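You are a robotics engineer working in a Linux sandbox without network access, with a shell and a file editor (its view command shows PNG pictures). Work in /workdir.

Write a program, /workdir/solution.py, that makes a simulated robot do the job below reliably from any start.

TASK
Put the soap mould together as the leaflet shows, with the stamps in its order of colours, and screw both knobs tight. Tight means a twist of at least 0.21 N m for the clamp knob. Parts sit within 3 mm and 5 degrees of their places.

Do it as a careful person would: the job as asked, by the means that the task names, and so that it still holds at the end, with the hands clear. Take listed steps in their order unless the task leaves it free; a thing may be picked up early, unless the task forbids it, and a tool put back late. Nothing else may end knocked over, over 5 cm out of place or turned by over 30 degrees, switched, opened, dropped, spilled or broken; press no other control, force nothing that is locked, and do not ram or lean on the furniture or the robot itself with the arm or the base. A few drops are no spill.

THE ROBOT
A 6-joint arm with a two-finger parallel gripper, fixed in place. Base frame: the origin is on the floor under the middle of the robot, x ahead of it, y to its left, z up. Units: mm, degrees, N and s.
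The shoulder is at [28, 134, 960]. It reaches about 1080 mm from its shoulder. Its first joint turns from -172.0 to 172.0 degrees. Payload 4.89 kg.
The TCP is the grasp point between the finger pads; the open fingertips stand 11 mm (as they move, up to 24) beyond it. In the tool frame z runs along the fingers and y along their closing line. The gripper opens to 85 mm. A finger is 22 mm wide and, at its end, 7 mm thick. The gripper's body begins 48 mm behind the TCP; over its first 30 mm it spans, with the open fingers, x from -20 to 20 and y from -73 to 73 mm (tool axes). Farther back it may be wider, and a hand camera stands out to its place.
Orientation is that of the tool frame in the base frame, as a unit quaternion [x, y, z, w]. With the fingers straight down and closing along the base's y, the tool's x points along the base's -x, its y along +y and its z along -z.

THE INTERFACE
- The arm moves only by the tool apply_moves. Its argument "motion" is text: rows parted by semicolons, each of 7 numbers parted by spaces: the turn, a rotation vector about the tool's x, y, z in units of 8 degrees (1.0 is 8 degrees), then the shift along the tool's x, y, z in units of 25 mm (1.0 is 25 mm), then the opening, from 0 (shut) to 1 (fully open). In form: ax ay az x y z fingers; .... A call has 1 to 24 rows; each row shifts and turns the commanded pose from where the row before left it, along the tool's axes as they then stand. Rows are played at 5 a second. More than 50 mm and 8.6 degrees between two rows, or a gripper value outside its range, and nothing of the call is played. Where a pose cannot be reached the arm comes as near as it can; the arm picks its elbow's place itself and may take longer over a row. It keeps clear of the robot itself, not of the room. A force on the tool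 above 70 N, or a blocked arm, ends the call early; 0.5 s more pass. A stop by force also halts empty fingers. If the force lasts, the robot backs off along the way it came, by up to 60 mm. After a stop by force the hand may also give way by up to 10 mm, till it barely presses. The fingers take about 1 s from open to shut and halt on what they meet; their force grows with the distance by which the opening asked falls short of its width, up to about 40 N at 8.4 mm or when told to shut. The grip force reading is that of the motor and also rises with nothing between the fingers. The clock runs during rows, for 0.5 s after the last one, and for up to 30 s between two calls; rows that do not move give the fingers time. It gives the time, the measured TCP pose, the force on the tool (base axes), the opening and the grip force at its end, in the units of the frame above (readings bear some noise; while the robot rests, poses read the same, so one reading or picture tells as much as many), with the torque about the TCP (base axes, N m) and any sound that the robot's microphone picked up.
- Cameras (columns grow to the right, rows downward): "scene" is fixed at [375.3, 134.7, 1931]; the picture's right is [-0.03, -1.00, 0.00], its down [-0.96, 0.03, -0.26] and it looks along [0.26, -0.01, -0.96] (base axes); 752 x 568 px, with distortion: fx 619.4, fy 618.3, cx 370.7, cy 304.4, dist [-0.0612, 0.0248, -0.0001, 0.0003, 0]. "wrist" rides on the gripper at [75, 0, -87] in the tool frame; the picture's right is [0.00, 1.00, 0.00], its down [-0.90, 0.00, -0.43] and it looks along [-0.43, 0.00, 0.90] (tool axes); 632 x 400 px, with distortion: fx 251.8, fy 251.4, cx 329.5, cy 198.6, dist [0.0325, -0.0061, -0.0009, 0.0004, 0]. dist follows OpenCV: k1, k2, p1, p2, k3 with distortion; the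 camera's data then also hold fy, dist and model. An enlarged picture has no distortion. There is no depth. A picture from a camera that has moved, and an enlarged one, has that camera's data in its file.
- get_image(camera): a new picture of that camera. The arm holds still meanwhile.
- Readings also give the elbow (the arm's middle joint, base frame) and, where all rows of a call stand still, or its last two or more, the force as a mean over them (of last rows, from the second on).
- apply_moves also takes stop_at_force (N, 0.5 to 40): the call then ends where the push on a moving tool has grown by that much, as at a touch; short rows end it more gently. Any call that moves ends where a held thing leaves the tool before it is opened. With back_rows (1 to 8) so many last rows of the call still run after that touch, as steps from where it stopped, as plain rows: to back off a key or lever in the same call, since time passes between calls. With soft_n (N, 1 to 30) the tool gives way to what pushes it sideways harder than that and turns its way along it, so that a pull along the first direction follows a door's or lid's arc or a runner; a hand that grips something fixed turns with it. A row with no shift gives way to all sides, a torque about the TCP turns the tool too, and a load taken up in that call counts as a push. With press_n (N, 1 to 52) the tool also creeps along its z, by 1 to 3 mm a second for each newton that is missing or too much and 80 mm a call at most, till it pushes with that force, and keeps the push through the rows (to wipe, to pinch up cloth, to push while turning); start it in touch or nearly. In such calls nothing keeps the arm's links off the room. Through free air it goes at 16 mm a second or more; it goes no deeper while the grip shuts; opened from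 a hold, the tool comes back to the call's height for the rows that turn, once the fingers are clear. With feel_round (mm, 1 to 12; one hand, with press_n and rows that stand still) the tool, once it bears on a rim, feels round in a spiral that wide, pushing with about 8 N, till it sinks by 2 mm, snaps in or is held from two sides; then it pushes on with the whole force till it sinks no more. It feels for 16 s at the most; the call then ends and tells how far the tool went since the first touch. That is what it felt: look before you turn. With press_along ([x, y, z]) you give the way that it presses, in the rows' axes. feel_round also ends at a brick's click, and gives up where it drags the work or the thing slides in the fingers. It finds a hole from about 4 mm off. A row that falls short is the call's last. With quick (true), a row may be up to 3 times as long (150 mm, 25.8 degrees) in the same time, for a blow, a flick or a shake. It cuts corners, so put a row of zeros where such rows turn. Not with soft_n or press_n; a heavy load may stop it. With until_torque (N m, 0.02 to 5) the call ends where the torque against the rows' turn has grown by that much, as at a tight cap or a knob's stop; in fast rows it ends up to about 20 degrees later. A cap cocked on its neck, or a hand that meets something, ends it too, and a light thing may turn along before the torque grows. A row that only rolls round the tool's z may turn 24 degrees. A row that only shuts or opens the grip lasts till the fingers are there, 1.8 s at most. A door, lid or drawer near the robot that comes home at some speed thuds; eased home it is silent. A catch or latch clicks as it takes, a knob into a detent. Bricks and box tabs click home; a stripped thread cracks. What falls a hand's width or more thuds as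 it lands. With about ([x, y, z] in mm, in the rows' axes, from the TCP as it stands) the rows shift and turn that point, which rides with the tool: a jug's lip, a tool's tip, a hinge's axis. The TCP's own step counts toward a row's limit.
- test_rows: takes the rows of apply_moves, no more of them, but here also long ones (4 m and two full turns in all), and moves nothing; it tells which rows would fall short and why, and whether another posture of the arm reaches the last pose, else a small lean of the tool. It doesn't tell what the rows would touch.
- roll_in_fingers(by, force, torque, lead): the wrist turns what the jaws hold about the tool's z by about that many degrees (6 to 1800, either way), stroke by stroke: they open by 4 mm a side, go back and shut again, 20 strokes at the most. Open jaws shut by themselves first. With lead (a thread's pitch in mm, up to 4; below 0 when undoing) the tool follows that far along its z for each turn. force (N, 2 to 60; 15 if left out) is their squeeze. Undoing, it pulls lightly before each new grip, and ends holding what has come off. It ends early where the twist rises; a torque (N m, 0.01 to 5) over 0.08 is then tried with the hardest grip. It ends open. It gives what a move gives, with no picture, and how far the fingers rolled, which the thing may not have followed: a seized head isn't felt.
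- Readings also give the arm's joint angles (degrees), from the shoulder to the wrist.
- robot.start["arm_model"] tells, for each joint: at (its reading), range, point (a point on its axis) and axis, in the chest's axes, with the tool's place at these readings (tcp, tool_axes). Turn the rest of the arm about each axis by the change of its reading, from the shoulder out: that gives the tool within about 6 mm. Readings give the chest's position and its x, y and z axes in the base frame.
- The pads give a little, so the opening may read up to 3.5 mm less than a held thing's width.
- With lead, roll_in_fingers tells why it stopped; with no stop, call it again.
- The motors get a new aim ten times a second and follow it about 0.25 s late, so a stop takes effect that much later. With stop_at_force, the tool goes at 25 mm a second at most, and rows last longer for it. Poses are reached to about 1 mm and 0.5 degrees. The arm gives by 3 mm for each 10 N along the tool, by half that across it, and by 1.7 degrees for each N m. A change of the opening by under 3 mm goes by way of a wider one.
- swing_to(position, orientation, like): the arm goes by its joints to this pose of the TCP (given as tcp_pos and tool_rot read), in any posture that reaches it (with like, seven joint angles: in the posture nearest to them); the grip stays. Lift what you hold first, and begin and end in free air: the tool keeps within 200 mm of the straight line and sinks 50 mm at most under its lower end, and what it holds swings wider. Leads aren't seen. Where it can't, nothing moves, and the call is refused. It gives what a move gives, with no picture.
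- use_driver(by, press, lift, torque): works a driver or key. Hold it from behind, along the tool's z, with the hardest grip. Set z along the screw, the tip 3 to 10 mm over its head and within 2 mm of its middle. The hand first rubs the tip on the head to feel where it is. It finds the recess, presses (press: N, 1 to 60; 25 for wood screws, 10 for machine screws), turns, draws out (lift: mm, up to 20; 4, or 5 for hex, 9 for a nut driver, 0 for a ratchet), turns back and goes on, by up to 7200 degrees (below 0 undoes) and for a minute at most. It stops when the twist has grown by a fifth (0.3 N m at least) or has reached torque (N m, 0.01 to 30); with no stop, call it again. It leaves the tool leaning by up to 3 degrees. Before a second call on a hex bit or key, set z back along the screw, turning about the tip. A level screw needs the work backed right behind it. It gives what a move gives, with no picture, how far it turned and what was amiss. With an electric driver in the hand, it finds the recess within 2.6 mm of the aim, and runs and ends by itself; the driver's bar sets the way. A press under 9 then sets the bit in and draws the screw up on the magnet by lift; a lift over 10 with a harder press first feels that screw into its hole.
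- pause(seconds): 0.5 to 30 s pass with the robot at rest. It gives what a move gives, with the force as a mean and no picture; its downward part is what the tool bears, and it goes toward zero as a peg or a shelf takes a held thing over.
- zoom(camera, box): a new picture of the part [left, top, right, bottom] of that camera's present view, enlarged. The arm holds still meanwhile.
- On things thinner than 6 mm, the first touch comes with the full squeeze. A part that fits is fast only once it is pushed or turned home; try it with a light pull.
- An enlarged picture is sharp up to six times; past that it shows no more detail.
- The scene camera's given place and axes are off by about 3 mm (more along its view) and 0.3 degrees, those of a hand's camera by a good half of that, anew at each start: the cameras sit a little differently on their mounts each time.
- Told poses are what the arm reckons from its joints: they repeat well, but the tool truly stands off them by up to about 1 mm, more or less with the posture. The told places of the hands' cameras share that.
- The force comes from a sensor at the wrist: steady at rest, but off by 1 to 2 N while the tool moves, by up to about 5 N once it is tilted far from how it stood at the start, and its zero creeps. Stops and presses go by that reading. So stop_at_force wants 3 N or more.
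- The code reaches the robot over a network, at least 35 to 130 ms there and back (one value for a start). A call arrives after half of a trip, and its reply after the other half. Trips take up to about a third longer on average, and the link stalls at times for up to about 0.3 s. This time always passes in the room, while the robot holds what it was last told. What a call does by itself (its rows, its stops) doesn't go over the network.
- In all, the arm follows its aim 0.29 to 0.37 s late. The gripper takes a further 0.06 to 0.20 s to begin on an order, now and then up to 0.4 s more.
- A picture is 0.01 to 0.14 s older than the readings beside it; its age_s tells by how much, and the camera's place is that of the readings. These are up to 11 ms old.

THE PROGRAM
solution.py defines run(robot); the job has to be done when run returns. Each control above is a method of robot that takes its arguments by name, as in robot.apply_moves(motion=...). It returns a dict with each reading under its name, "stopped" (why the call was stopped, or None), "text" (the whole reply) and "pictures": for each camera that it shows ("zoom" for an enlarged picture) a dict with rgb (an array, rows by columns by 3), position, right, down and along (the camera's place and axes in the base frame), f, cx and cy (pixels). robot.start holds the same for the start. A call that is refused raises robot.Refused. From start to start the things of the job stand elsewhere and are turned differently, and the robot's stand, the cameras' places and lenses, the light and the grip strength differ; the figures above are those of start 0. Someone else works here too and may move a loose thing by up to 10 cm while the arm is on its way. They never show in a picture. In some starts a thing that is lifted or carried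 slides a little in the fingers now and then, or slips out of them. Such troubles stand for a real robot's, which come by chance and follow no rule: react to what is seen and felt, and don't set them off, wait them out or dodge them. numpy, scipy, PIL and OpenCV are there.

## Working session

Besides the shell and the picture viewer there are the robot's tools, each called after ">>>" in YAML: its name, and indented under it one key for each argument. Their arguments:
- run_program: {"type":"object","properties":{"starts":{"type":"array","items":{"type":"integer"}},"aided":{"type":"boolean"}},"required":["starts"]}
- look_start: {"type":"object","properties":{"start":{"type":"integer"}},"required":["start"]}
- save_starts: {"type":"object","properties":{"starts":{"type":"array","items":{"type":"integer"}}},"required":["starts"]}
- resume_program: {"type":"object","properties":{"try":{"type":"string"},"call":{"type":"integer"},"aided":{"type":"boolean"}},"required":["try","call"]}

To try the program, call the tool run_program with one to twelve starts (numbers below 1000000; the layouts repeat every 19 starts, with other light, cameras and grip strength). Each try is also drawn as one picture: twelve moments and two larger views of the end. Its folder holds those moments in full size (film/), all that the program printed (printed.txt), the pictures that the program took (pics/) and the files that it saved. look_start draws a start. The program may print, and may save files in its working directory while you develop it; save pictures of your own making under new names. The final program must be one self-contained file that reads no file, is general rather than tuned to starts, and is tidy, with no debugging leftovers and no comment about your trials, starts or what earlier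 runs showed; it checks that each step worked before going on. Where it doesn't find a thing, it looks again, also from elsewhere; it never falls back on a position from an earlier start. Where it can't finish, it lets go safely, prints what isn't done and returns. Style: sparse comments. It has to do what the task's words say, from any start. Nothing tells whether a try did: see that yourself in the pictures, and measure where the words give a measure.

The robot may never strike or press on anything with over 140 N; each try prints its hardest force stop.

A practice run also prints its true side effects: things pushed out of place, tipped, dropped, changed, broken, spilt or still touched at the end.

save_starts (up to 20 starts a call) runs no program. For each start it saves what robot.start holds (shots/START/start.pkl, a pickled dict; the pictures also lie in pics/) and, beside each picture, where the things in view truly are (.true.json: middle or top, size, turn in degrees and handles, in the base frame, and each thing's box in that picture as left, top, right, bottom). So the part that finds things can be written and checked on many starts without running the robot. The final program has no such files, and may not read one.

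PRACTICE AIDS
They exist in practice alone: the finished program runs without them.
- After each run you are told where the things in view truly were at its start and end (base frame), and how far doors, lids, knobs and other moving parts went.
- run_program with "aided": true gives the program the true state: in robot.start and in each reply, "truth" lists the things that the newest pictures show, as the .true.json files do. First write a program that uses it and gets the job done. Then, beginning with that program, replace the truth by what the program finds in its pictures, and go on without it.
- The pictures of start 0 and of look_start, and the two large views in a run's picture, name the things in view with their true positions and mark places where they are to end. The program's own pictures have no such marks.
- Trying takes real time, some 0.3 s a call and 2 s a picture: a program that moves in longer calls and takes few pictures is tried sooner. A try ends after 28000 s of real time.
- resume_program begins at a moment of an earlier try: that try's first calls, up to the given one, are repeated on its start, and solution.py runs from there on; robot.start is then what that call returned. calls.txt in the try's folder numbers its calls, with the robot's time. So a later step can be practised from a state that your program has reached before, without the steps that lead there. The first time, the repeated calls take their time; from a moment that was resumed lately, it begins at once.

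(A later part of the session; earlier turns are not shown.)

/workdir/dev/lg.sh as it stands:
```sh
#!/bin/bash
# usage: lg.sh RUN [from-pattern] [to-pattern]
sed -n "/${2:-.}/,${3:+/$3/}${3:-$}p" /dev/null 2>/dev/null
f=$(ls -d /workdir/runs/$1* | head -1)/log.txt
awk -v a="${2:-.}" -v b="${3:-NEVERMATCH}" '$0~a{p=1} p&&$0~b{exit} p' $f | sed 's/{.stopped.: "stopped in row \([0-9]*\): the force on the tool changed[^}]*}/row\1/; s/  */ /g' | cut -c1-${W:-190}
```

```bash
cd /workdir && W=165 dev/lg.sh 032_start59 "PLACE 12" "PLACE 14" | grep -v "stock.* 0\.[0-6].$" | head -90
```

```text
 57 37.6 PLACE 12 mould side
 61 73.0 inspect#0 mould side [-148.1 0.2 4.9 0.3 0.1 -90. ] [-0.2 -0. -0.3] 0.97
 61 73.0 plan final c0.9 play 14 tool [-148.2 0.1 33.9 -179.7 0.1 -90. ] -> [ 78. -0. 46.5 -180. -0. 90. ]
 64 78.0 pick#1 [ 0.2 -0.5 0.1 -0. 0.1 -0. ] 0.97
 72 87.0 hold#2 [-0. 0. -0.2 0.1 0. -0. ] 0.96 w 12.0 
 73 90.3 DROP mould side 0.27 [-118.6 -0.8 131.8 0.4 0.1 -113.1]
 74 90.3 apply_moves {'heard': 'thud'} F [-0.3, 0.8, 0.2] w 37.6 0.1 z 927.3
 75 93.7 TROUBLE dropped on purpose
 92 102.7 stock#3 mould side [-138.9 12.7 4.6 92.6 1.4 -119.2] 0.98
 92 102.7 stock#6 mould side [-126. 35.9 5.4 -87.4 1.4 -119.2] 0.86
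 98 113.9 inspect#7 mould side [-138.9 12.7 4.6 92.6 1.4 -119.2] [ 0. 0. -0.] 0.98
 98 113.9 plan stage c33.0 play 14 tool [-148.1 63.7 4.1 87.4 -1.4 60.8] -> [ 150. -490. 28.5 180. 0. 180. ]
 103 124.1 pick#8 [ 0.1 -0.2 -0. 0.1 0.1 0.1] 0.94
 113 139.8 TROUBLE the fingers did not close on the mould side
 123 153.3 inspect#9 mould side [-133.8 9. 4.7 92.7 1.5 -120.8] [ 0.6 -0. -6.2] 0.99
 123 153.3 plan stage c29.6 play 14 tool [-141.6 60.2 4.2 87.3 -1.5 59.2] -> [ 150. -490. 28.5 180. 0. 180. ]
 128 163.7 pick#10 [ 0.3 0. -0. 0. 0.1 0.1] 0.95
 138 179.6 TROUBLE the fingers did not close on the mould side
 149 192.2 mould [715. 275.7 765.9] 0.03
 155 199.3 inspect#11 mould side [-129. 4.9 5. 92.7 1.6 -122.2] [ 0.7 0.1 -6.1] 0.98
 155 199.3 plan stage c29.1 play 14 tool [-146.2 39.5 4. 87.3 -1.6 57.8] -> [ 170. -490. 28.5 180. 0. 180. ]
 160 209.5 pick#12 [ 0.5 -0.1 -0.2 0. -0. 0.2] 0.93
 170 225.2 shut mould side [-0. 0.3 0.5 0.2 -0.3 0.2] F [ 1. -0.3 1.3] M [0.18, 0.2, -0.04]
 173 226.9 hold#13 [ 0.8 0.7 5.4 0.3 4.1 -0.4] 0.68 w 12.3 SLID
 177 235.2 hold#14 [ 0.7 -0.3 1.1 -0.1 1.4 0.3] 0.80 w 12.3 
 179 237.3 apply_moves row6 F [-0.4, 0.0, 0.0] w 12.3 42.8 z 803.5
 187 247.9 inspect#15 mould side [ 192.4 -485.8 -3.9 -0.3 0. 0. ] [ 2.6 4.3 -4.3] 0.98
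 187 247.9 plan final c0.4 play 14 tool [ 192.4 -485.6 25.1 -179.7 -0. -180. ] -> [ 78. -0. 46.5 180. 0. -90. ]
 190 252.0 pick#16 [ 0. -0. -0.1 -0. -0.1 -0. ] 0.97
 201 265.5 hold#17 [-0.1 0.4 -0.2 -0. 0. -0.1] 0.96 w 12.0 
 201 265.5 RECOVERED mould side
 204 269.3 hold#18 [-0. -0. 0.1 0. 0. -0. ] 0.96 w 12.0 
 206 271.4 apply_moves row8 F [1.0, -0.2, -0.6] w 12.0 44.9 z 790.9
 208 276.5 PLACE 13 mould side
 214 282.6 inspect#19 mould side [-249.8 80.3 -4.2 -179.8 0. -90.7] [0.1 0.1 0.1] 0.99
 214 282.6 plan final c0.9 play 14 tool [-249.9 80.3 24.8 -179.8 0. -90.7] -> [ -78. -0. 46.5 -180. -0. 90. ]
 217 287.3 pick#20 [-0. 0. -0.1 -0. -0.2 0. ] 0.97
 228 300.8 hold#21 [ 0.1 0.2 -0.2 0.1 -0.1 -0.2] 0.96 w 12.0 
 229 303.5 DROP mould side 0.19 [-250.4 80.2 106.3 -0.3 -0.1 89.2]
 230 303.5 apply_moves {'heard': 'thud, thud'} F [0.3, 0.6, -0.3] w 37.6 0.0 z 901.4
 231 307.1 TROUBLE dropped on purpose
 248 316.8 stock#23 mould side [-263.5 45.5 -16.7 -77.1 -0.4 -90. ] 0.85
 248 316.8 stock#24 mould side [-266.6 48.4 -15.3 -100.1 -0.4 90.2] 0.78
 248 316.8 stock#25 mould side [-267.2 133.1 13.8 -85.1 -0. -90. ] 0.71
 254 328.0 inspect#26 mould side [-262.4 45.9 -18.6 -77. 0.3 -90. ] [-0.4 2.1 0.6] 0.75
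 254 328.0 plan stage c14.7 play 14 tool [-266.5 45.8 -1.2 -167. 0.3 -90. ] -> [-266.5 480. -3.2 180. 0. -90. ]
 258 339.4 pick#27 [ 0. 0. -1.7 0. 0.2 0.1] 0.72
 265 348.8 apply_moves {} F [-43.1, -0.2, 4.4] w 0.0 39.1 z 762.8
 266 350.6 apply_moves {} F [-42.5, -0.2, 4.0] w 0.0 38.7 z 762.8
 266 351.8 TROUBLE the fingers did not close on the mould side
 267 351.8 apply_moves {} F [-43.0, -0.1, 4.9] w 0.0 38.7 z 762.8
 268 352.9 apply_moves {} F [-23.6, -0.9, 4.5] w 14.4 11.5 z 764.8
 269 354.6 apply_moves row2 F [1.3, 0.8, 0.0] w 12.0 0.0 z 765.3
 275 362.0 inspect#28 mould side [-261.7 45. -24.1 -89.9 -0.4 -90.1] [0.9 5.5 1.2] 0.76
 275 362.0 plan stage c24.6 play 14 tool [-294.6 105.1 -24.5 89.9 0.4 89.9] -> [-182.4 427.6 28.5 180. 0. -135. ]
 280 371.8 pick#29 [-0.2 0.1 0.1 -0. -0.1 0.2] 0.45
 280 371.8 TROUBLE a mould side is not where it was
 291 384.3 mould [715. 275.7 765.9] 0.03
 296 391.8 inspect#30 mould side [-261.8 45. -22.1 -89.9 -0. -90. ] [ 0. -2. -0.] 0.81
 296 391.8 plan stage c24.6 play 14 tool [-294.7 105. -22.1 89.9 0. 90. ] -> [-182.4 427.6 28.5 180. 0. -135. ]
 301 401.7 pick#31 [ 0.2 -0. 1.2 -0.1 -0.1 -0.8] 0.53
 301 401.7 TROUBLE a mould side is not where it was
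 308 412.1 inspect#32 mould side [-261.8 45.1 -23.8 -89.7 -0.3 -90.1] [-0.1 1.7 -0.1] 0.73
 308 412.1 plan stage c24.8 play 14 tool [-294.7 105.2 -24.2 -89.7 -0.3 -90.1] -> [ 112.4 -447.6 28.5 180. 0. -135. ]
 312 419.1 pick#33 [ 0.9 0.3 -0.8 -0.3 0.1 0.2] 0.53
 312 419.1 TROUBLE a mould side is not where it was
 319 427.9 inspect#34 mould side [-261.9 40. -21.9 -89.8 0. -90. ] [ 5.1 -1.8 -0. ] 0.74
 319 427.9 plan stage c25.3 play 14 tool [-294.9 40. -22. -89.8 0. -90. ] -> [-140. 470. 28.5 180. 0. -135. ]
 323 436.1 pick#35 [ 1. 0.2 -1.5 -0.1 0.2 0.3] 0.51
 323 436.1 TROUBLE a mould side is not where it was
 334 448.4 mould [715. 275.7 765.9] 0.03
 340 456.1 inspect#36 mould side [-262. 37.9 -22.6 -89.9 0.8 -89.8] [ 2.1 0.7 -0.1] 0.72
 340 456.1 plan stage c25.3 play 14 tool [-295. 37.8 -22.7 -89.9 0.8 -89.8] -> [-140. 470. 28.5 180. 0. -135. ]
 344 464.4 pick#37 [ 0.8 0.1 -0.4 -0.1 -0.1 -0.2] 0.46
 344 464.4 TROUBLE a mould side is not where it was
 353 475.1 inspect#38 mould side [-261.5 40.3 -23.9 -89.8 -0.3 -90.1] [-2.3 1.3 0.5] 0.76
 353 475.1 plan stage c25.9 play 14 tool [-294.5 40.3 -24. 89.8 0.3 89.9] -> [-140. 470. 28.5 180. 0. -135. ]
 358 485.6 pick#39 [-0. -0.1 0.2 0.1 -0.1 -0.3] 0.56
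 358 485.6 TROUBLE a mould side is not where it was
 367 498.1 inspect#40 mould side [-257.9 44.1 -24.8 -82. -3.3 -90.5] [-3.8 0.9 3.6] 0.73
 367 498.1 plan none
 371 514.9 inspect#41 pink stamp [-258. -125.5 -20.4 -0.1 0.1 -0. ] [0.3 0.6 0. ] 0.93
 371 514.9 plan none
 375 524.8 inspect#42 blue stamp [-189.7 -63.3 -11.5 0. -0.1 -0. ] [-0.6 0.7 -0. ] 0.94
 375 524.8 plan stage c0.0 play 14 tool [-189.8 -63.3 8.4 180. 0.1 -165. ] -> [-170. 110. 7.9 180. 0. -135. ]
 378 528.4 pick#43 [ 0.1 0. 0. 0. -0. 0. ] 0.89
 385 537.4 hold#44 [-0.3 0.3 0.1 -0. -0.1 0. ] 0.87 w 33.6 
 387 539.8 hold#45 [-0.1 -0. 0.2 0. -0.2 0. ] 0.89 w 33.6 
 392 546.1 apply_moves row7 F [0.7, -0.4, 0.5] w 33.6 44.7 z 773.8
 394 551.2 TROUBLE there is no room to grip a mould side
```

```bash
cd /workdir && cat > dev/lf.sh <<'EOF'
#!/bin/bash
# short log: lf.sh RUN from to
W=${W:-150} /workdir/dev/lg.sh "$@" | grep -v -E "stock.* 0\.[0-5].$|hold#.* 0\.[89]. w [0-9.]* $|pick#.* 0\.[89].$|apply_moves row| mould \["
EOF
chmod +x dev/lf.sh; dev/lf.sh 032_start59 "DROP short divider 0.41" "FAILED short" | head -50; echo; dev/lf.sh 032_start61 "DROP mould end 0.19" "FAILED" | head -24
```

```text
 708 964.1 DROP short divider 0.41 [-44.1 246.9 109.2 0.1 -0.4 0.2]
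 709 964.1 apply_moves {'heard': 'thud'} F [0.1, -0.4, 0.5] w 28.9 0.1 z 903.8
 710 967.6 TROUBLE dropped on purpose
 727 976.0 stock#96 short divider [-42.3 228.3 -3.6 -78.7 0.2 180. ] 0.85
 727 976.0 stock#97 short divider [ -42.4 228. -4.1 -89.9 0.7 -179.9] 0.77
 727 976.0 stock#98 short divider [-10.8 303. 0.5 -0.3 2. 0.2] 0.87
 731 987.2 inspect#100 short divider [ -41.9 227.7 -5.5 -72. -0.1 -179.9] [-0.4 2. 0.2] 0.78
 731 987.2 plan stage c32.1 play 7 tool [-41.9 234.1 14.2 162. 0.1 0.1] -> [-269. 520. -4.3 180. 0. -90. ]
 761 1035.2 inspect#104 short divider [-268.1 520.2 -24.8 89.9 0. -90.1] [-0.3 -2.7 -0.7] 0.91
 761 1035.2 plan stage c13.0 play 14 tool [-298.5 520.2 -24.8 -90.1 0. -90.1] -> [-60. 341. 32.4 180. 0. 180. ]
 775 1056.7 shut short divider [ 0.1 0.2 -0.1 0. -0. -0. ] F [1.3 0.6 2. ] M [-0.02, 0.35, -0.1]
 778 1058.8 hold#106 [ 2.5 0.3 4.4 -0.2 7. 0.2] 0.66 w 4.0 SLID
 791 1086.1 push False [-0. 0.3 17.3] F [-1. -0.5 1.6] w 4.4
 798 1095.7 inspect#108 short divider [-60.4 339. 2.4 -1.4 0.3 0.7] [ 0.4 -0.8 -7.1] 0.19
 798 1095.7 TROUBLE a short divider is not where it was
 814 1104.2 stock#109 short divider [ -60.1 331.3 -3. 90. 0.2 -179.6] 0.99
 814 1104.2 stock#110 short divider [ -60.1 331.3 -3. 90. 0.2 -179.6] 0.99
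 814 1104.2 stock#111 short divider [ -60.1 331.3 -3. 90. 0.2 -179.6] 0.99
 819 1114.5 inspect#113 short divider [ -59.8 331.6 -3.6 90.3 0. -179.4] [-0.3 -0.6 0.3] 0.97
 819 1114.5 plan none
 819 1114.5 TROUBLE there is no room to grip a short divider
 833 1135.7 inspect#114 short divider [ -59.6 331.8 -3.5 90.2 0.1 -179.4] [-0.2 0.1 0.2] 0.97
 833 1135.7 plan none
 839 1149.5 inspect#115 long divider [-58.9 302.9 2.3 0.5 0.1 0. ] [ 0.7 0.6 -0.2] 0.96
 839 1149.5 plan none
 844 1155.2 inspect#116 short divider [ -60.3 380.2 2.3 -0.4 -0.1 -180. ] [ 0. 0. -0.2] 0.95
 844 1155.2 plan stage c0.2 play 14 tool [ -44.2 380. 30.6 179.6 -0.1 -180. ] -> [-44. 380. 30.4 180. 0. 180. ]
 847 1158.4 pick#117 [-0.2 -0.1 0.1 0. 0. -0.1] 0.69
 866 1183.7 push True [0.6 0.2 0.3] F [-0.4 -1.1 5.4] w 4.0
 869 1188.3 TROUBLE there is no room to grip a short divider
 875 1195.1 inspect#120 short divider [ -59.7 331.7 -3.6 90.3 0. -179.5] [ 0.1 -0. -0.1] 0.97
 875 1195.1 plan none
 881 1209.6 inspect#121 long divider [-58.7 302.9 2.1 0.5 -0. -0. ] [ 0.2 0. -0.3] 0.97
 881 1209.6 plan none
 886 1215.2 inspect#122 short divider [-59.3 380.8 2.4 0.5 -0.1 -0. ] [-0.1 0.5 0.2] 0.93
 886 1215.2 plan stage c0.2 play 14 tool [-43.3 380.6 30.8 179.5 0.1 180. ] -> [-44. 380. 30.4 180. 0. 180. ]
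 908 1243.6 push True [ 0.1 -0.3 0.4] F [-0.6 0.1 4.8] w 4.0
 911 1247.9 TROUBLE there is no room to grip a short divider
 917 1254.7 inspect#126 short divider [ -59.6 331.7 -3.5 90.3 -0.3 -179.5] [-0.1 0.1 -0. ] 0.95
 917 1254.7 plan none
 923 1268.3 inspect#127 long divider [-59. 303.1 2.4 0.5 0.1 -0. ] [-0.3 0.2 0.3] 0.96
 923 1268.3 plan none
 928 1273.9 inspect#128 short divider [-60.1 380.4 2.1 0.4 -0.3 0.2] [-0.2 0.7 -0.3] 0.96
 928 1273.9 plan stage c0.2 play 14 tool [ -44.2 380.3 30.5 179.6 0.3 -179.8] -> [-44. 380. 30.4 180. 0. 180. ]
 950 1302.4 push True [ 0.2 -0.4 0.3] F [-0.4 -0.4 4.2] w 4.0
 953 1306.8 TROUBLE there is no room to grip a short divider
 967 1321.9 inspect#132 short divider [ -59.7 331.8 -3.5 90.4 -0.1 -179.4] [ 0.1 -0.1 0. ] 0.94
 967 1321.9 plan none
 973 1335.2 inspect#133 long divider [-58.9 303. 2.3 0.5 -0. 0. ] [ 0.1 -0. -0.1] 0.96
 973 1335.2 plan none

 375 520.7 DROP mould end 0.19 [-60.7 259.3 108.8 0.4 0.2 0.1]
 377 524.2 TROUBLE dropped on purpose
 394 533.0 stock#52 mould end [-52.6 271.2 -0.4 -89.7 -0.1 3.9] 0.96
 394 533.0 stock#53 mould end [-91.4 105.4 25.7 -45.9 1.8 89.7] 0.60
 394 533.0 stock#54 mould end [-52.6 271.2 -0.5 -89.7 -0.1 3.9] 0.96
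 398 543.6 inspect#56 mould end [-52.2 271.2 -0.3 -89.9 0.2 4. ] [ 0.3 -0.1 0. ] 0.95
 398 543.6 plan none
 398 543.6 TROUBLE there is no room to grip a mould end
 403 569.6 inspect#57 mould end [-52.3 271.2 -0.2 -90. 0.2 4. ] [-0. -0.1 -0. ] 0.96
 403 569.6 plan none
 409 595.5 inspect#58 long divider [-60.2 302.1 2.8 0.5 0.1 0.1] [ 0.1 0.5 -0.1] 0.95
 409 595.5 plan none
 414 601.5 inspect#59 short divider [-60.1 341.1 2.7 0.6 0. -0. ] [ 0. 0.3 -0.1] 0.96
 414 601.5 plan stage c0.2 play 14 tool [-44.1 340.8 31.1 179.4 -0. 180. ] -> [-44. 341. 30.4 180. 0. 180. ]
 437 632.2 push True [0.3 0.9 0.6] F [ 0.3 -0.2 6.9] w 4.1
 440 636.7 TROUBLE there is no room to grip a mould end
 453 652.2 inspect#63 mould end [-52.2 271.3 -0.3 -89.9 0.2 4. ] [0.1 0. 0.1] 0.95
 453 652.2 plan none
 459 673.4 inspect#64 long divider [-60.3 302.2 2.7 0.5 0.1 0. ] [-0.1 0.1 -0.1] 0.95
 459 673.4 plan none
 463 678.5 inspect#65 short divider [-60.2 341.6 2.4 0.4 -0.1 0.1] [-0.3 -0.4 -0.4] 0.95
 463 678.5 plan stage c0.2 play 14 tool [ -44.2 341.4 30.8 179.6 0.1 -179.9] -> [-44. 341. 30.4 180. 0. 180. ]
 486 709.7 push True [0.2 0.1 0.4] F [-0.8 -0.5 5.2] w 4.1
 489 714.2 TROUBLE there is no room to grip a mould end
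```

```bash
cd /workdir && dev/lf.sh 032_start69 "DROP mould side 0.12" "FAILED" | head -50; echo; dev/lf.sh 032_start69 "DROP long" "RECOVERED long" | head -50
```

```text
 76 90.3 DROP mould side 0.12 [-147.8 -0.2 80.5 -0.3 -0.2 -90. ]
 77 90.3 apply_moves {'heard': 'thud'} F [0.1, -0.3, 0.5] w 37.6 0.1 z 926.4
 78 93.7 TROUBLE dropped on purpose
 95 103.4 stock#3 mould side [-172.3 -0.1 -11.5 90. 0.1 -89.9] 0.99
 95 103.4 stock#4 mould side [-228.6 0.3 -11.7 89.7 -0.1 89.7] 0.93
 95 103.4 stock#5 mould side [-89.7 18.9 3.9 -5.2 -0.1 -90. ] 0.70
 95 103.4 stock#6 mould side [-91.4 33.4 20.3 145.3 -0.6 90.2] 0.63
 99 114.3 inspect#7 mould side [-172.4 -0.1 -11.8 90. 0.1 -89.9] [-0. -0.3 0.1] 0.98
 99 114.3 plan none
 108 134.4 inspect#8 mould side [-156.8 24.6 -11.5 89.9 0.1 -89.9] [ 1.3 0.3 -0.5] 0.95
 108 134.4 plan none
 114 144.9 inspect#9 mould side [-197.1 0.5 4. -179.3 -0.2 90. ] [0.4 2.7 0.8] 0.20
 114 144.9 TROUBLE a mould side is not where it was
 130 152.5 stock#10 mould side [-228.8 0.5 -11.8 89.9 0.1 -90.3] 0.95
 130 152.5 stock#11 mould side [-157. 24.7 -11.6 90. 0.1 -89.9] 0.96
 134 163.6 inspect#14 mould side [-228.9 0.1 -11.5 89.6 0.1 -90.3] [0.4 0.3 0.1] 0.92
 134 163.6 plan stage c17.4 play 14 tool [-228.6 18.1 6.3 179.6 0.1 -90.3] -> [-266.5 468. -3.2 180. 0. -90. ]
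 162 205.1 inspect#18 mould side [-266.3 450.5 -20.5 90.2 0.1 -89.9] [-0.1 0.1 -0.4] 0.97
 162 205.1 plan stage c13.3 play 14 tool [-299.3 450.4 -20.6 -89.8 0.1 -89.9] -> [-140. 470. 28.5 180. 0. -135. ]
 176 226.4 shut mould side [-0. -0.1 0.6 0.1 0. -0.3] F [ 1.6 -0.3 -0.1] M [0.07, 0.17, 0.05]
 182 234.3 hold#21 [ 0.5 0.1 2.5 0.1 -0. -0. ] 0.95 w 12.0 SLID
 192 244.8 inspect#22 mould side [-140.4 471.5 3.8 2.5 -2.6 -135.4] [-0.9 -1. -0.9] 0.98
 192 244.8 plan final c0.6 play 14 tool [-140.3 473.3 32.7 -177.5 -2.6 -135.4] -> [ 78. -0. 46.5 -180. -0. 90. ]
 203 256.8 RECOVERED mould side
 210 266.4 PLACE 13 mould side
 214 271.8 inspect#26 mould side [-157.1 24.6 -11.9 90. 0.1 -89.9] [-0. -0.4 0.2] 0.93
 214 271.8 plan none
 224 286.9 inspect#27 mould side [-171.4 -0.2 -11.6 90. 0.1 -90.8] [-1.2 0.4 -0.7] 0.95
 224 286.9 plan none
 228 292.0 inspect#28 blue stamp [-239. -12. -13.3 -0. -22.6 0.1] [ 3.2 0.4 -2.9] 0.17
 228 292.0 TROUBLE a blue stamp is not where it was
 233 297.5 inspect#29 mould side [-171.4 -0.2 -11.3 89.9 0. -90.8] [-0. 0.3 0.1] 0.96
 233 297.5 plan none
 237 312.3 inspect#30 knob [-209.1 -207.3 -8.1 0. 0. 35.4] [-0.1 -0.2 0.5] 0.89
 237 312.3 plan stage c0.0 play 14 tool [-209.1 -207.3 9.5 180. -0. 170.4] -> [-200. -370. 8.6 180. 0. 135. ]
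 253 335.8 TROUBLE there is no room to grip a mould side
 258 342.3 inspect#34 mould side [-171.5 -0.2 -11.2 89.8 0. -90.8] [0. 0.1 0.1] 0.94
 258 342.3 plan none
 258 342.3 TROUBLE there is no room to grip a mould side
 272 368.2 inspect#35 mould side [-171.4 -0.3 -11.4 89.9 -0. -90.9] [ 0.1 -0.2 -0.1] 0.94
 272 368.2 plan none
 272 368.2 TROUBLE there is no room to grip a mould side
 278 386.7 inspect#36 mould side [-171.4 -0.4 -11.6 90. 0.1 -90.8] [ 0. -0.2 0. ] 0.95
 278 386.7 plan none
 278 386.7 TROUBLE there is no room to grip a mould side
 284 403.1 inspect#37 mould side [-171.2 -0.3 -11.6 90. 0.1 -90.8] [-0. 0. -0.2] 0.94
 284 403.1 plan none
 284 403.1 TROUBLE there is no room to grip a mould side
 298 424.9 inspect#38 mould side [-171.4 -0.3 -11.4 89.8 0. -90.8] [-0. 0.3 0.3] 0.95
 298 424.9 plan none

 487 677.6 DROP long divider 0.43 [-51.9 233.3 123.2 0.2 0.1 19.2]
 488 677.6 apply_moves {'heard': 'thud'} F [0.7, -0.8, 1.7] w 28.8 0.1 z 916.7
 489 680.8 TROUBLE dropped on purpose
 506 689.5 stock#69 long divider [-40.2 210.8 -3.6 89.8 -0.1 21.8] 0.95
 506 689.5 stock#70 long divider [-36.2 212.4 -3.6 89.8 -0.1 21.8] 0.73
 512 699.0 inspect#73 long divider [-40.1 211. -3.7 89.7 -0. 21.7] [ 0.2 -0.1 -0.2] 0.98
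 512 699.0 plan stage c32.3 play 7 tool [ -40.2 211.1 17. -179.7 0. -158.3] -> [-269. 520. -4.3 180. 0. 90. ]
 539 740.4 inspect#77 long divider [-269. 520.2 -24.5 89.7 -0. -90.3] [-0.2 -2.3 -0.1] 0.93
 539 740.4 plan stage c17.7 play 14 tool [-299.6 480.3 -24.3 90.3 0. 89.7] -> [-20. 302. 32.4 180. 0. 180. ]
 551 760.1 shut long divider [ 0. 0.1 0.3 0. -0.4 0.2] F [ 1.8 -0.5 1.1] M [0.07, 0.28, 0.11]
 552 760.1 apply_moves {'stopped': 'stopped in row 7: the held thing left the tool; the commanded pose is now the measured one'} F [1.8, -0.5, 0.5] w 
 552 762.6 TROUBLE the long divider did not come up
 569 774.1 stock#79 long divider [-272.3 520.7 -24.6 -90. -0.1 84.8] 0.96
 574 785.0 inspect#83 long divider [-272.2 521. -24.4 -89.9 0.1 84.7] [ 0.3 -0.2 -0.1] 0.98
 574 785.0 plan stage c19.0 play 14 tool [-302.5 523.8 -24.4 -90.1 -0.1 -95.3] -> [-60. 302. 32.4 180. 0. 180. ]
 588 805.8 TROUBLE the fingers did not close on the long divider
 604 827.1 inspect#85 long divider [-273.1 523.5 -17.7 -162.6 -5.4 89.2] [ 2.8 -7.1 1.5] 0.52
 604 827.1 TROUBLE a long divider is not where it was
 620 834.7 stock#86 long divider [-253.8 519.3 -24.9 -90.2 -0.1 84.6] 0.97
 620 834.7 stock#88 long divider [-260.1 520.7 -26.2 -90.1 0.6 89.6] 0.67
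 625 847.6 inspect#90 long divider [-253.7 519.5 -24.4 -90. 0.1 84.7] [ 0.2 -0.5 -0. ] 0.99
 625 847.6 plan stage c39.4 play 7 tool [-258. 473.7 -3.6 180. 0.1 84.7] -> [-269. 474. -4.3 180. 0. 90. ]
 629 857.1 pick#91 [-0.1 0.2 -0.1 0. 0.1 -0.3] 0.29
 629 857.1 TROUBLE a long divider is not where it was
 636 869.1 inspect#92 long divider [-253.8 519.6 -24.6 -90. 0.1 84.6] [0.2 0.2 0. ] 0.90
 636 869.1 plan stage c39.5 play 7 tool [-258.1 473.9 -3.8 180. 0.1 84.6] -> [-269. 474. -4.3 180. 0. 90. ]
 640 878.1 pick#93 [-0.2 0.2 -0.1 0.1 0. -0.1] 0.74
 667 916.5 inspect#96 long divider [-268.6 519.8 -24.6 89.7 -0.1 -89.8] [-0.3 0.3 0.1] 0.94
 667 916.5 plan stage c13.3 play 14 tool [-299. 519.8 -24.4 -90.3 -0.1 -89.8] -> [-60. 302. 32.4 180. 0. 180. ]
 680 936.8 shut long divider [0.2 0.3 0.5 0.4 0.2 0. ] F [ 1.8 -0. 1.1] M [0.13, 0.3, -0.06]
 684 938.9 hold#98 [-0.1 -0.1 1.7 -1.1 -0.2 0.2] 0.71 w 4.0 
 689 946.9 hold#99 [-0.2 0.7 7.2 -0.3 2. -0.1] 0.96 w 4.0 SLID
 698 968.0 push True [-0.7 -0.2 0.8] F [-0.9 -1.2 7.7] w 4.0
 707 977.4 inspect#100 long divider [-60.8 302.7 2.7 0.5 0.1 -0. ] [ 0.1 0.9 -0. ] 0.96
 707 977.4 plan final c0.5 play 14 tool [-32.8 302.5 31. 179.5 -0.1 180. ] -> [ 0. 28. 48.4 180. 0. -90. ]
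```

```bash
cd /workdir && dev/lf.sh 032_start69 "DROP short divider 0.37" | grep -v "plan none\|no room" | head -64; echo; dev/lf.sh 032_start71 "DROP mould side 0.39" "DROP short" | grep -v "plan none\|no room" | head -70
```

```text
 870 1207.3 DROP short divider 0.37 [-50. 324. 109. -0.1 -0. -0.1]
 872 1210.7 TROUBLE dropped on purpose
 889 1218.7 stock#126 short divider [-59.4 346.1 1.3 -0.2 -0.2 -0. ] 0.75
 889 1218.7 stock#127 short divider [-63. 339.8 12.3 0.4 0.4 179.9] 0.77
 889 1218.7 stock#128 short divider [-51.1 331.7 9.7 60.7 0.2 180. ] 0.71
 893 1230.3 inspect#130 short divider [-59.2 345.8 2.3 0.4 0. 0. ] [ 0.2 -0.3 1. ] 0.90
 898 1248.2 inspect#131 short divider [-59.3 344.7 1.9 -4. -0.2 -0. ] [-0.1 -1.1 -0.4] 0.89
 902 1266.6 inspect#132 short divider [-59.4 344.9 2.4 -2.3 0.1 0. ] [-0.2 3.7 0. ] 0.93
 908 1284.3 inspect#133 long divider [-59.8 302.5 2.2 0.4 -0. -0.1] [ 0.4 0.6 -0.4] 0.97
 908 1284.3 plan stage c0.1 play 14 tool [-31.8 302.2 30.6 179.6 0. 179.9] -> [-32. 302. 30.4 180. 0. 180. ]
 927 1309.6 push True [ 0.7 -0.4 0.6] F [0.1 0.2 6.4] w 4.0
 943 1327.5 inspect#137 short divider [-59.2 345.6 1.9 -1. -0.2 -0. ] [0. 1. 0.] 0.92
 947 1345.5 inspect#138 short divider [-59.2 345.3 1.8 -2.4 -0. 0. ] [ 0.2 0.4 -0.5] 0.93
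 953 1362.4 inspect#139 long divider [-59.2 302.6 2.6 0.5 -0.1 -0.2] [ 0.1 0.6 -0. ] 0.97
 953 1362.4 plan stage c0.1 play 14 tool [-31.2 302.2 31.1 179.5 0.1 179.8] -> [-32. 302. 30.4 180. 0. 180. ]
 973 1388.3 push True [-0.2 -0.1 0.4] F [-1.3 -0.5 7. ] w 4.0
 981 1398.7 inspect#143 short divider [-59.2 345.6 2. 0. -0. -0. ] [ 0. -0. 0.1] 0.00
 981 1398.7 TROUBLE a short divider is not where it was
 997 1406.4 stock#144 short divider [-59. 340.3 18.5 -1.1 1.6 0.4] 0.65
 997 1406.4 stock#145 short divider [-50.1 341.9 -8.5 0.2 -2.1 176.2] 0.60
 997 1406.4 stock#146 short divider [ -46. 315.2 29.8 -0.7 0.9 -179.4] 0.64
 997 1406.4 stock#147 short divider [ -64.9 413.1 14.2 -1.2 -0. -180. ] 0.65
1001 1417.9 inspect#148 short divider [-56.3 339.4 13.7 0. -0.3 -0.2] [ 2.9 -0.9 -4.7] 0.59
1001 1417.9 TROUBLE a short divider is not where it was
1025 1432.6 stock#150 short divider [ -58.4 340. 20.2 -0.2 -0.7 -179.9] 0.62
1025 1432.6 stock#152 short divider [-46.2 312.7 28.4 2.4 0.2 179.9] 0.62
1029 1443.8 inspect#153 short divider [ -57.1 340. 13. -1.1 -0.6 -180. ] [-1.4 0.1 -7.2] 0.59
1029 1443.8 TROUBLE a short divider is not where it was
1045 1451.7 stock#154 short divider [-65. 412.6 14.7 -1.3 0.1 180. ] 0.61
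1045 1451.7 stock#155 short divider [-60.4 336.9 30.6 1.8 -0.6 0.1] 0.60
1075 1474.4 stock#158 short divider [-49.4 325.8 12.3 -56.9 -0.2 -0.2] 0.78
1075 1474.4 stock#159 short divider [-49.6 334.4 8.6 -34.1 -0. -0.1] 0.61
1075 1474.4 stock#160 short divider [-60.4 416.8 29.4 0.5 2.8 0.1] 0.73
1075 1474.4 stock#161 short divider [-59. 415.6 42.6 -0.5 -0.2 179.9] 0.76
1079 1506.3 inspect#162 short divider [-53.9 325.8 12.9 -59.7 -0.1 -0. ] [-4.5 -0.5 0.4] 0.73
1084 1519.2 inspect#163 short divider [-52.4 328. 10.8 -44.5 0.8 0. ] [1.5 3. 0.8] 0.56
1084 1519.2 TROUBLE a short divider is not where it was
1084 1519.2 TROUBLE the short divider could not be fitted
1084 1519.2 FAILED short divider the short divider could not be fitted
1085 1520.8 PLACE 19 short divider
1130 1548.8 stock#168 short divider [-49.3 327.6 -4.2 51.9 0.2 180. ] 0.89
1130 1548.8 stock#171 short divider [-61.9 417. 28.8 2.5 0. 179.9] 0.66
1134 1580.2 inspect#172 short divider [ -60.3 419.1 3. -0.7 0.1 -179.9] [0.1 0.1 0.4] 0.93
1134 1580.2 plan final c0.1 play 14 tool [ -44.3 418.8 31.4 179.3 0.1 -179.9] -> [ 16. -60. 48.4 180. -0. 180. ]
1146 1597.7 TROUBLE the short divider has left the fingers
1147 1597.7 apply_moves {'stopped': 'stopped in row 1: the held thing left the tool; the commanded pose is now the measured one'} F [-0.9, -0.6, 1.1] 
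1163 1605.5 stock#174 short divider [-59. 419.8 2. 0.1 -0.1 -0. ] 0.94
1163 1605.5 stock#177 short divider [-62.1 351.4 17.4 -1.8 -1.3 0.5] 0.72
1167 1615.8 inspect#178 short divider [-58.8 419.7 2.6 0.7 0.1 -0. ] [ 0.2 -0.1 0.7] 0.96
1167 1615.8 plan final c0.1 play 14 tool [-42.7 419.3 31. 179.3 -0.1 180. ] -> [ 16. -60. 48.4 180. -0. 180. ]
1182 1637.0 DROP short divider 0.37 [-44.8 304.5 110.1 -0.4 0.2 0.2]
1184 1640.2 TROUBLE dropped on purpose
1201 1647.9 stock#181 short divider [-106.3 307.3 1.5 0.6 0.1 -0. ] 0.81
1201 1647.9 stock#182 short divider [-13.9 307.5 2. -1.7 0.2 180. ] 0.78
1201 1647.9 stock#183 short divider [-43.6 287. -1.8 -51.1 0.9 0.4] 0.85
1201 1647.9 stock#184 short divider [-43.7 290. -6.1 -64.1 0.1 -0.1] 0.80
1205 1658.8 inspect#185 short divider [-43.5 287.1 -3.5 -48.4 0.1 0. ] [ 0.1 1.4 -1. ] 0.93
1218 1676.7 inspect#186 short divider [-43.7 287.1 -3.5 -48.6 0.1 0. ] [-0.2 -0. 0. ] 0.93
1224 1685.3 inspect#187 long divider [-60. 304.4 2.1 -7.2 0.1 0. ] [ 0.2 2.7 -0.3] 0.96
1224 1685.3 plan stage c7.6 play 14 tool [-126.5 308.6 35.5 172.5 -13.8 1.8] -> [ 6.6 380. 35.5 -180. -14. -180. ]
1245 1720.1 push True [-0.1 0.3 0.5] F [-2.3 -1.6 6. ] w 4.0
1253 1730.1 inspect#191 short divider [-43.6 289. -5.9 -58.2 0.1 0.1] [ 0.2 3.1 -0.2] 0.94
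1257 1741.2 inspect#192 short divider [ -49.4 327.8 -2.4 51. 0.1 -180. ] [0.2 1.2 1.3] 0.89
1261 1748.5 inspect#193 short divider [-59.4 344.1 1.8 -5.6 -0.1 -0. ] [-0.2 -1.2 -0. ] 0.92

 203 261.1 DROP mould side 0.39 [-211. -105.6 86.6 0.6 -0.4 -88.4]
 204 261.1 apply_moves {'heard': 'thud, thud'} F [-0.6, -0.1, 0.2] w 37.7 0.1 z 882.5
 205 264.6 TROUBLE dropped on purpose
 222 274.3 stock#23 mould side [-90.3 13.1 2.2 -5. -0.4 -90.1] 0.70
 228 284.3 inspect#26 mould side [-90.2 12.8 2.1 -7.2 -0.2 -90. ] [ 0.3 0.1 -0.1] 0.50
 228 284.3 TROUBLE a mould side is not where it was
 244 291.5 stock#27 mould side [-172.7 109.4 -11.7 90.4 0.1 -89.8] 0.94
 244 291.5 stock#29 mould side [-172.8 106.6 0.8 -89.7 2.2 90.2] 0.63
 250 304.7 inspect#31 mould side [-173.1 109.4 -12.3 90. 0.1 -89.8] [ 0.1 -0.6 0.3] 0.83
 265 324.3 inspect#32 mould side [-173.1 109.5 -12.4 90.2 0.1 -89.8] [-0.2 -0.1 0. ] 0.88
 269 335.9 inspect#33 mould end [-146.6 58.4 2. -0.1 -0. 94. ] [-7.1 -3.9 0.2] 0.30
 269 335.9 TROUBLE a mould end is not where it was
 276 341.7 inspect#34 mould side [-173.1 109.5 -12.2 90. 0. -89.8] [0. 0.2 0. ] 0.95
 287 365.2 inspect#35 mould side [-144.1 121.2 -10.9 -90.1 -1.9 -90.5] [ 3.4 1.3 -3. ] 0.29
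 287 365.2 TROUBLE a mould side is not where it was
 303 373.1 stock#36 mould side [-160.5 116.9 -11.8 90. 0. 89.7] 0.99
 303 373.1 stock#37 mould side [-160.4 143. -11.9 -90.1 -0.2 89.7] 0.86
 303 373.1 stock#38 mould side [-88.5 12.2 2.5 -4.4 0.2 -90. ] 0.64
 303 373.1 stock#40 mould end [-117.2 66.3 -12.1 90.1 -0.4 89.7] 0.87
 303 373.1 stock#41 mould end [-84.6 -66.2 -0.4 177. 3.6 88.5] 0.62
 303 373.1 stock#42 mould end [-96.4 -53.1 31.2 0.8 0.8 -89.9] 0.72
 303 373.1 stock#43 mould end [-163.3 194.7 0.3 -89.9 1.1 -90.3] 0.61
 309 391.4 inspect#44 mould side [-160.5 116.8 -12.6 89.8 -0.1 89.7] [-0. -0.9 -0. ] 0.91
 324 410.0 inspect#45 mould side [-160.6 116.9 -12.6 89.8 -0.1 89.7] [ 0. 0. -0.] 0.91
 328 420.8 inspect#46 mould end [-118.3 66.3 -9.4 89.9 -3. 89.8] [ 0. 2.6 -1.1] 0.95
 332 440.9 inspect#47 mould side [-198.3 106.9 4.2 -180. 0.2 89.5] [-2.9 -2.1 -1. ] 0.19
 332 440.9 TROUBLE a mould side is not where it was
 348 448.4 stock#48 mould side [-161.3 116.9 -7.3 90.2 -2.1 -90.7] 0.71
 348 448.4 stock#50 mould side [-161. 78.9 -8.6 -87.7 -2.5 -90.8] 0.63
 354 458.5 inspect#52 mould side [-163.9 120.3 16.8 -98. -0.5 89.7] [ 0. 0.8 -1.9] 0.62
 354 458.5 TROUBLE a mould side is not where it was
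 354 458.5 TROUBLE the mould side could not be fitted
 354 458.5 FAILED mould side the mould side could not be fitted
 355 460.2 PLACE 14 mould end
 359 466.6 inspect#53 mould end [-101.2 547.3 -6.6 0.5 -0.1 -87.5] [ 0.6 -0.5 0.4] 0.97
 359 466.6 plan stage c8.6 play 14 tool [-101.1 539.8 16.6 179.4 -36.9 92.9] -> [ -50. -287.5 25.2 180. -37. 90. ]
 367 482.4 shut mould end [-0.3 -0.3 -0.3 0. -0. -0. ] F [-1.6 -1.4 1.8] M [0.04, -0.13, -0.12]
 384 509.4 inspect#57 mould end [ -49.5 -279. 1.2 0.2 0. -90.4] [-0.9 0.3 -0.9] 0.94
 384 509.4 plan final c1.9 play 14 tool [ -49.5 -252. 29.7 -179.8 0. -90.4] -> [ 26.9 123. 48.6 180. 0.1 180. ]
 395 523.8 DROP mould end 0.00 [ -49.9 -278.2 26.7 0.4 0.2 -90.3]
 397 528.1 TROUBLE dropped on purpose
 414 538.0 stock#60 mould side [-239.5 -188.6 46.6 -70. 1. 90.3] 0.69
 414 538.0 stock#64 mould end [ -48.7 -276.6 2. 0.3 -0. -90. ] 0.98
 418 551.4 inspect#68 mould end [ -49. -276.4 1.3 0.2 0. -90. ] [-0.2 -0.2 -0.7] 0.96
 418 551.4 plan final c1.9 play 14 tool [ -49.1 -249.4 29.8 -179.8 0. -90. ] -> [ 26.9 123. 48.6 180. 0.1 180. ]
 432 570.2 RECOVERED mould end
 439 582.0 PLACE 15 mould end
 443 588.5 inspect#72 mould end [-118.3 66.6 -9.4 89.9 -3. 89.8] [0.2 0. 0. ] 0.96
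 448 608.1 inspect#73 mould end [-118.3 66.5 -9.3 90. -3. 89.8] [-0.1 0.1 -0. ] 0.93
 454 627.5 inspect#74 mould side [-160.8 117.2 -12.1 89.8 0. 89.7] [ 0.3 0.5 -0.2] 0.92
 458 637.4 inspect#75 blue stamp [-150.2 -70.6 -12.4 0. -0.2 0. ] [-0.3 0.5 -0.4] 0.93
 458 637.4 plan stage c0.3 play 14 tool [-150.3 -70.6 7.5 -179.8 0.1 -120. ] -> [-170. -100. 7.9 -180. 0. -180. ]
 485 682.0 inspect#79 mould end [-118.4 66.5 -9.3 89.9 -3. 89.8] [ 0. 0. -0.] 0.94
 491 709.0 inspect#80 mould side [-160.7 116.9 -12.1 89.8 -0.1 89.7] [-0.3 -0. 0. ] 0.93
 505 730.1 inspect#81 mould end [-118.4 66.5 -9.3 89.9 -3. 89.8] [ 0. -0.1 -0. ] 0.95
 511 756.6 inspect#82 mould side [-160.6 117.1 -12.2 89.8 -0. 89.7] [ 0.2 -0.2 0.1] 0.91
 517 769.8 inspect#83 mould end [-118.1 66.5 -9.3 90. -3.1 89.8] [-0. 0. 0.2] 0.91
 523 792.5 inspect#84 mould side [-160.8 116.9 -12.1 89.8 -0. 89.7] [-0.2 0.1 -0.2] 0.93
 529 805.8 inspect#85 mould end [-118.2 66.5 -9.3 90. -3. 89.8] [-0. -0. -0.1] 0.93
 535 835.2 inspect#86 mould side [-160.6 117.1 -12.4 89.7 0. 89.7] [ 0.2 -0.3 0.2] 0.92
 549 855.8 inspect#87 mould end [-118.3 66.6 -9.3 89.9 -3. 89.8] [ 0.1 0. -0.1] 0.95
 555 880.6 inspect#88 mould side [-160.5 117.2 -12.3 89.8 -0. 89.7] [0. 0.1 0.1] 0.91
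 561 894.1 inspect#89 mould end [-118.4 66.4 -9.2 90. -3. 89.8] [-0.1 0.1 -0.1] 0.94
 567 914.8 inspect#90 mould side [-160.8 117. -12.1 89.9 -0. 89.7] [-0.1 0.2 -0.2] 0.91
 573 927.3 inspect#91 mould end [-118.4 66.6 -9.1 90. -3.1 89.8] [ 0.1 0.1 -0. ] 0.92
 579 950.1 inspect#92 mould side [-160.5 117. -12.4 89.6 -0.1 89.7] [-0. -0.3 0.3] 0.91
 579 950.1 TROUBLE the mould end could not be fitted
 579 950.1 FAILED mould end the mould end could not be fitted
 581 960.2 PLACE 16 long divider
 587 965.1 inspect#93 long divider [-60.2 302.5 1.5 0.2 -0.2 -0. ] [-0.3 -0.1 -0.2] 0.93
```

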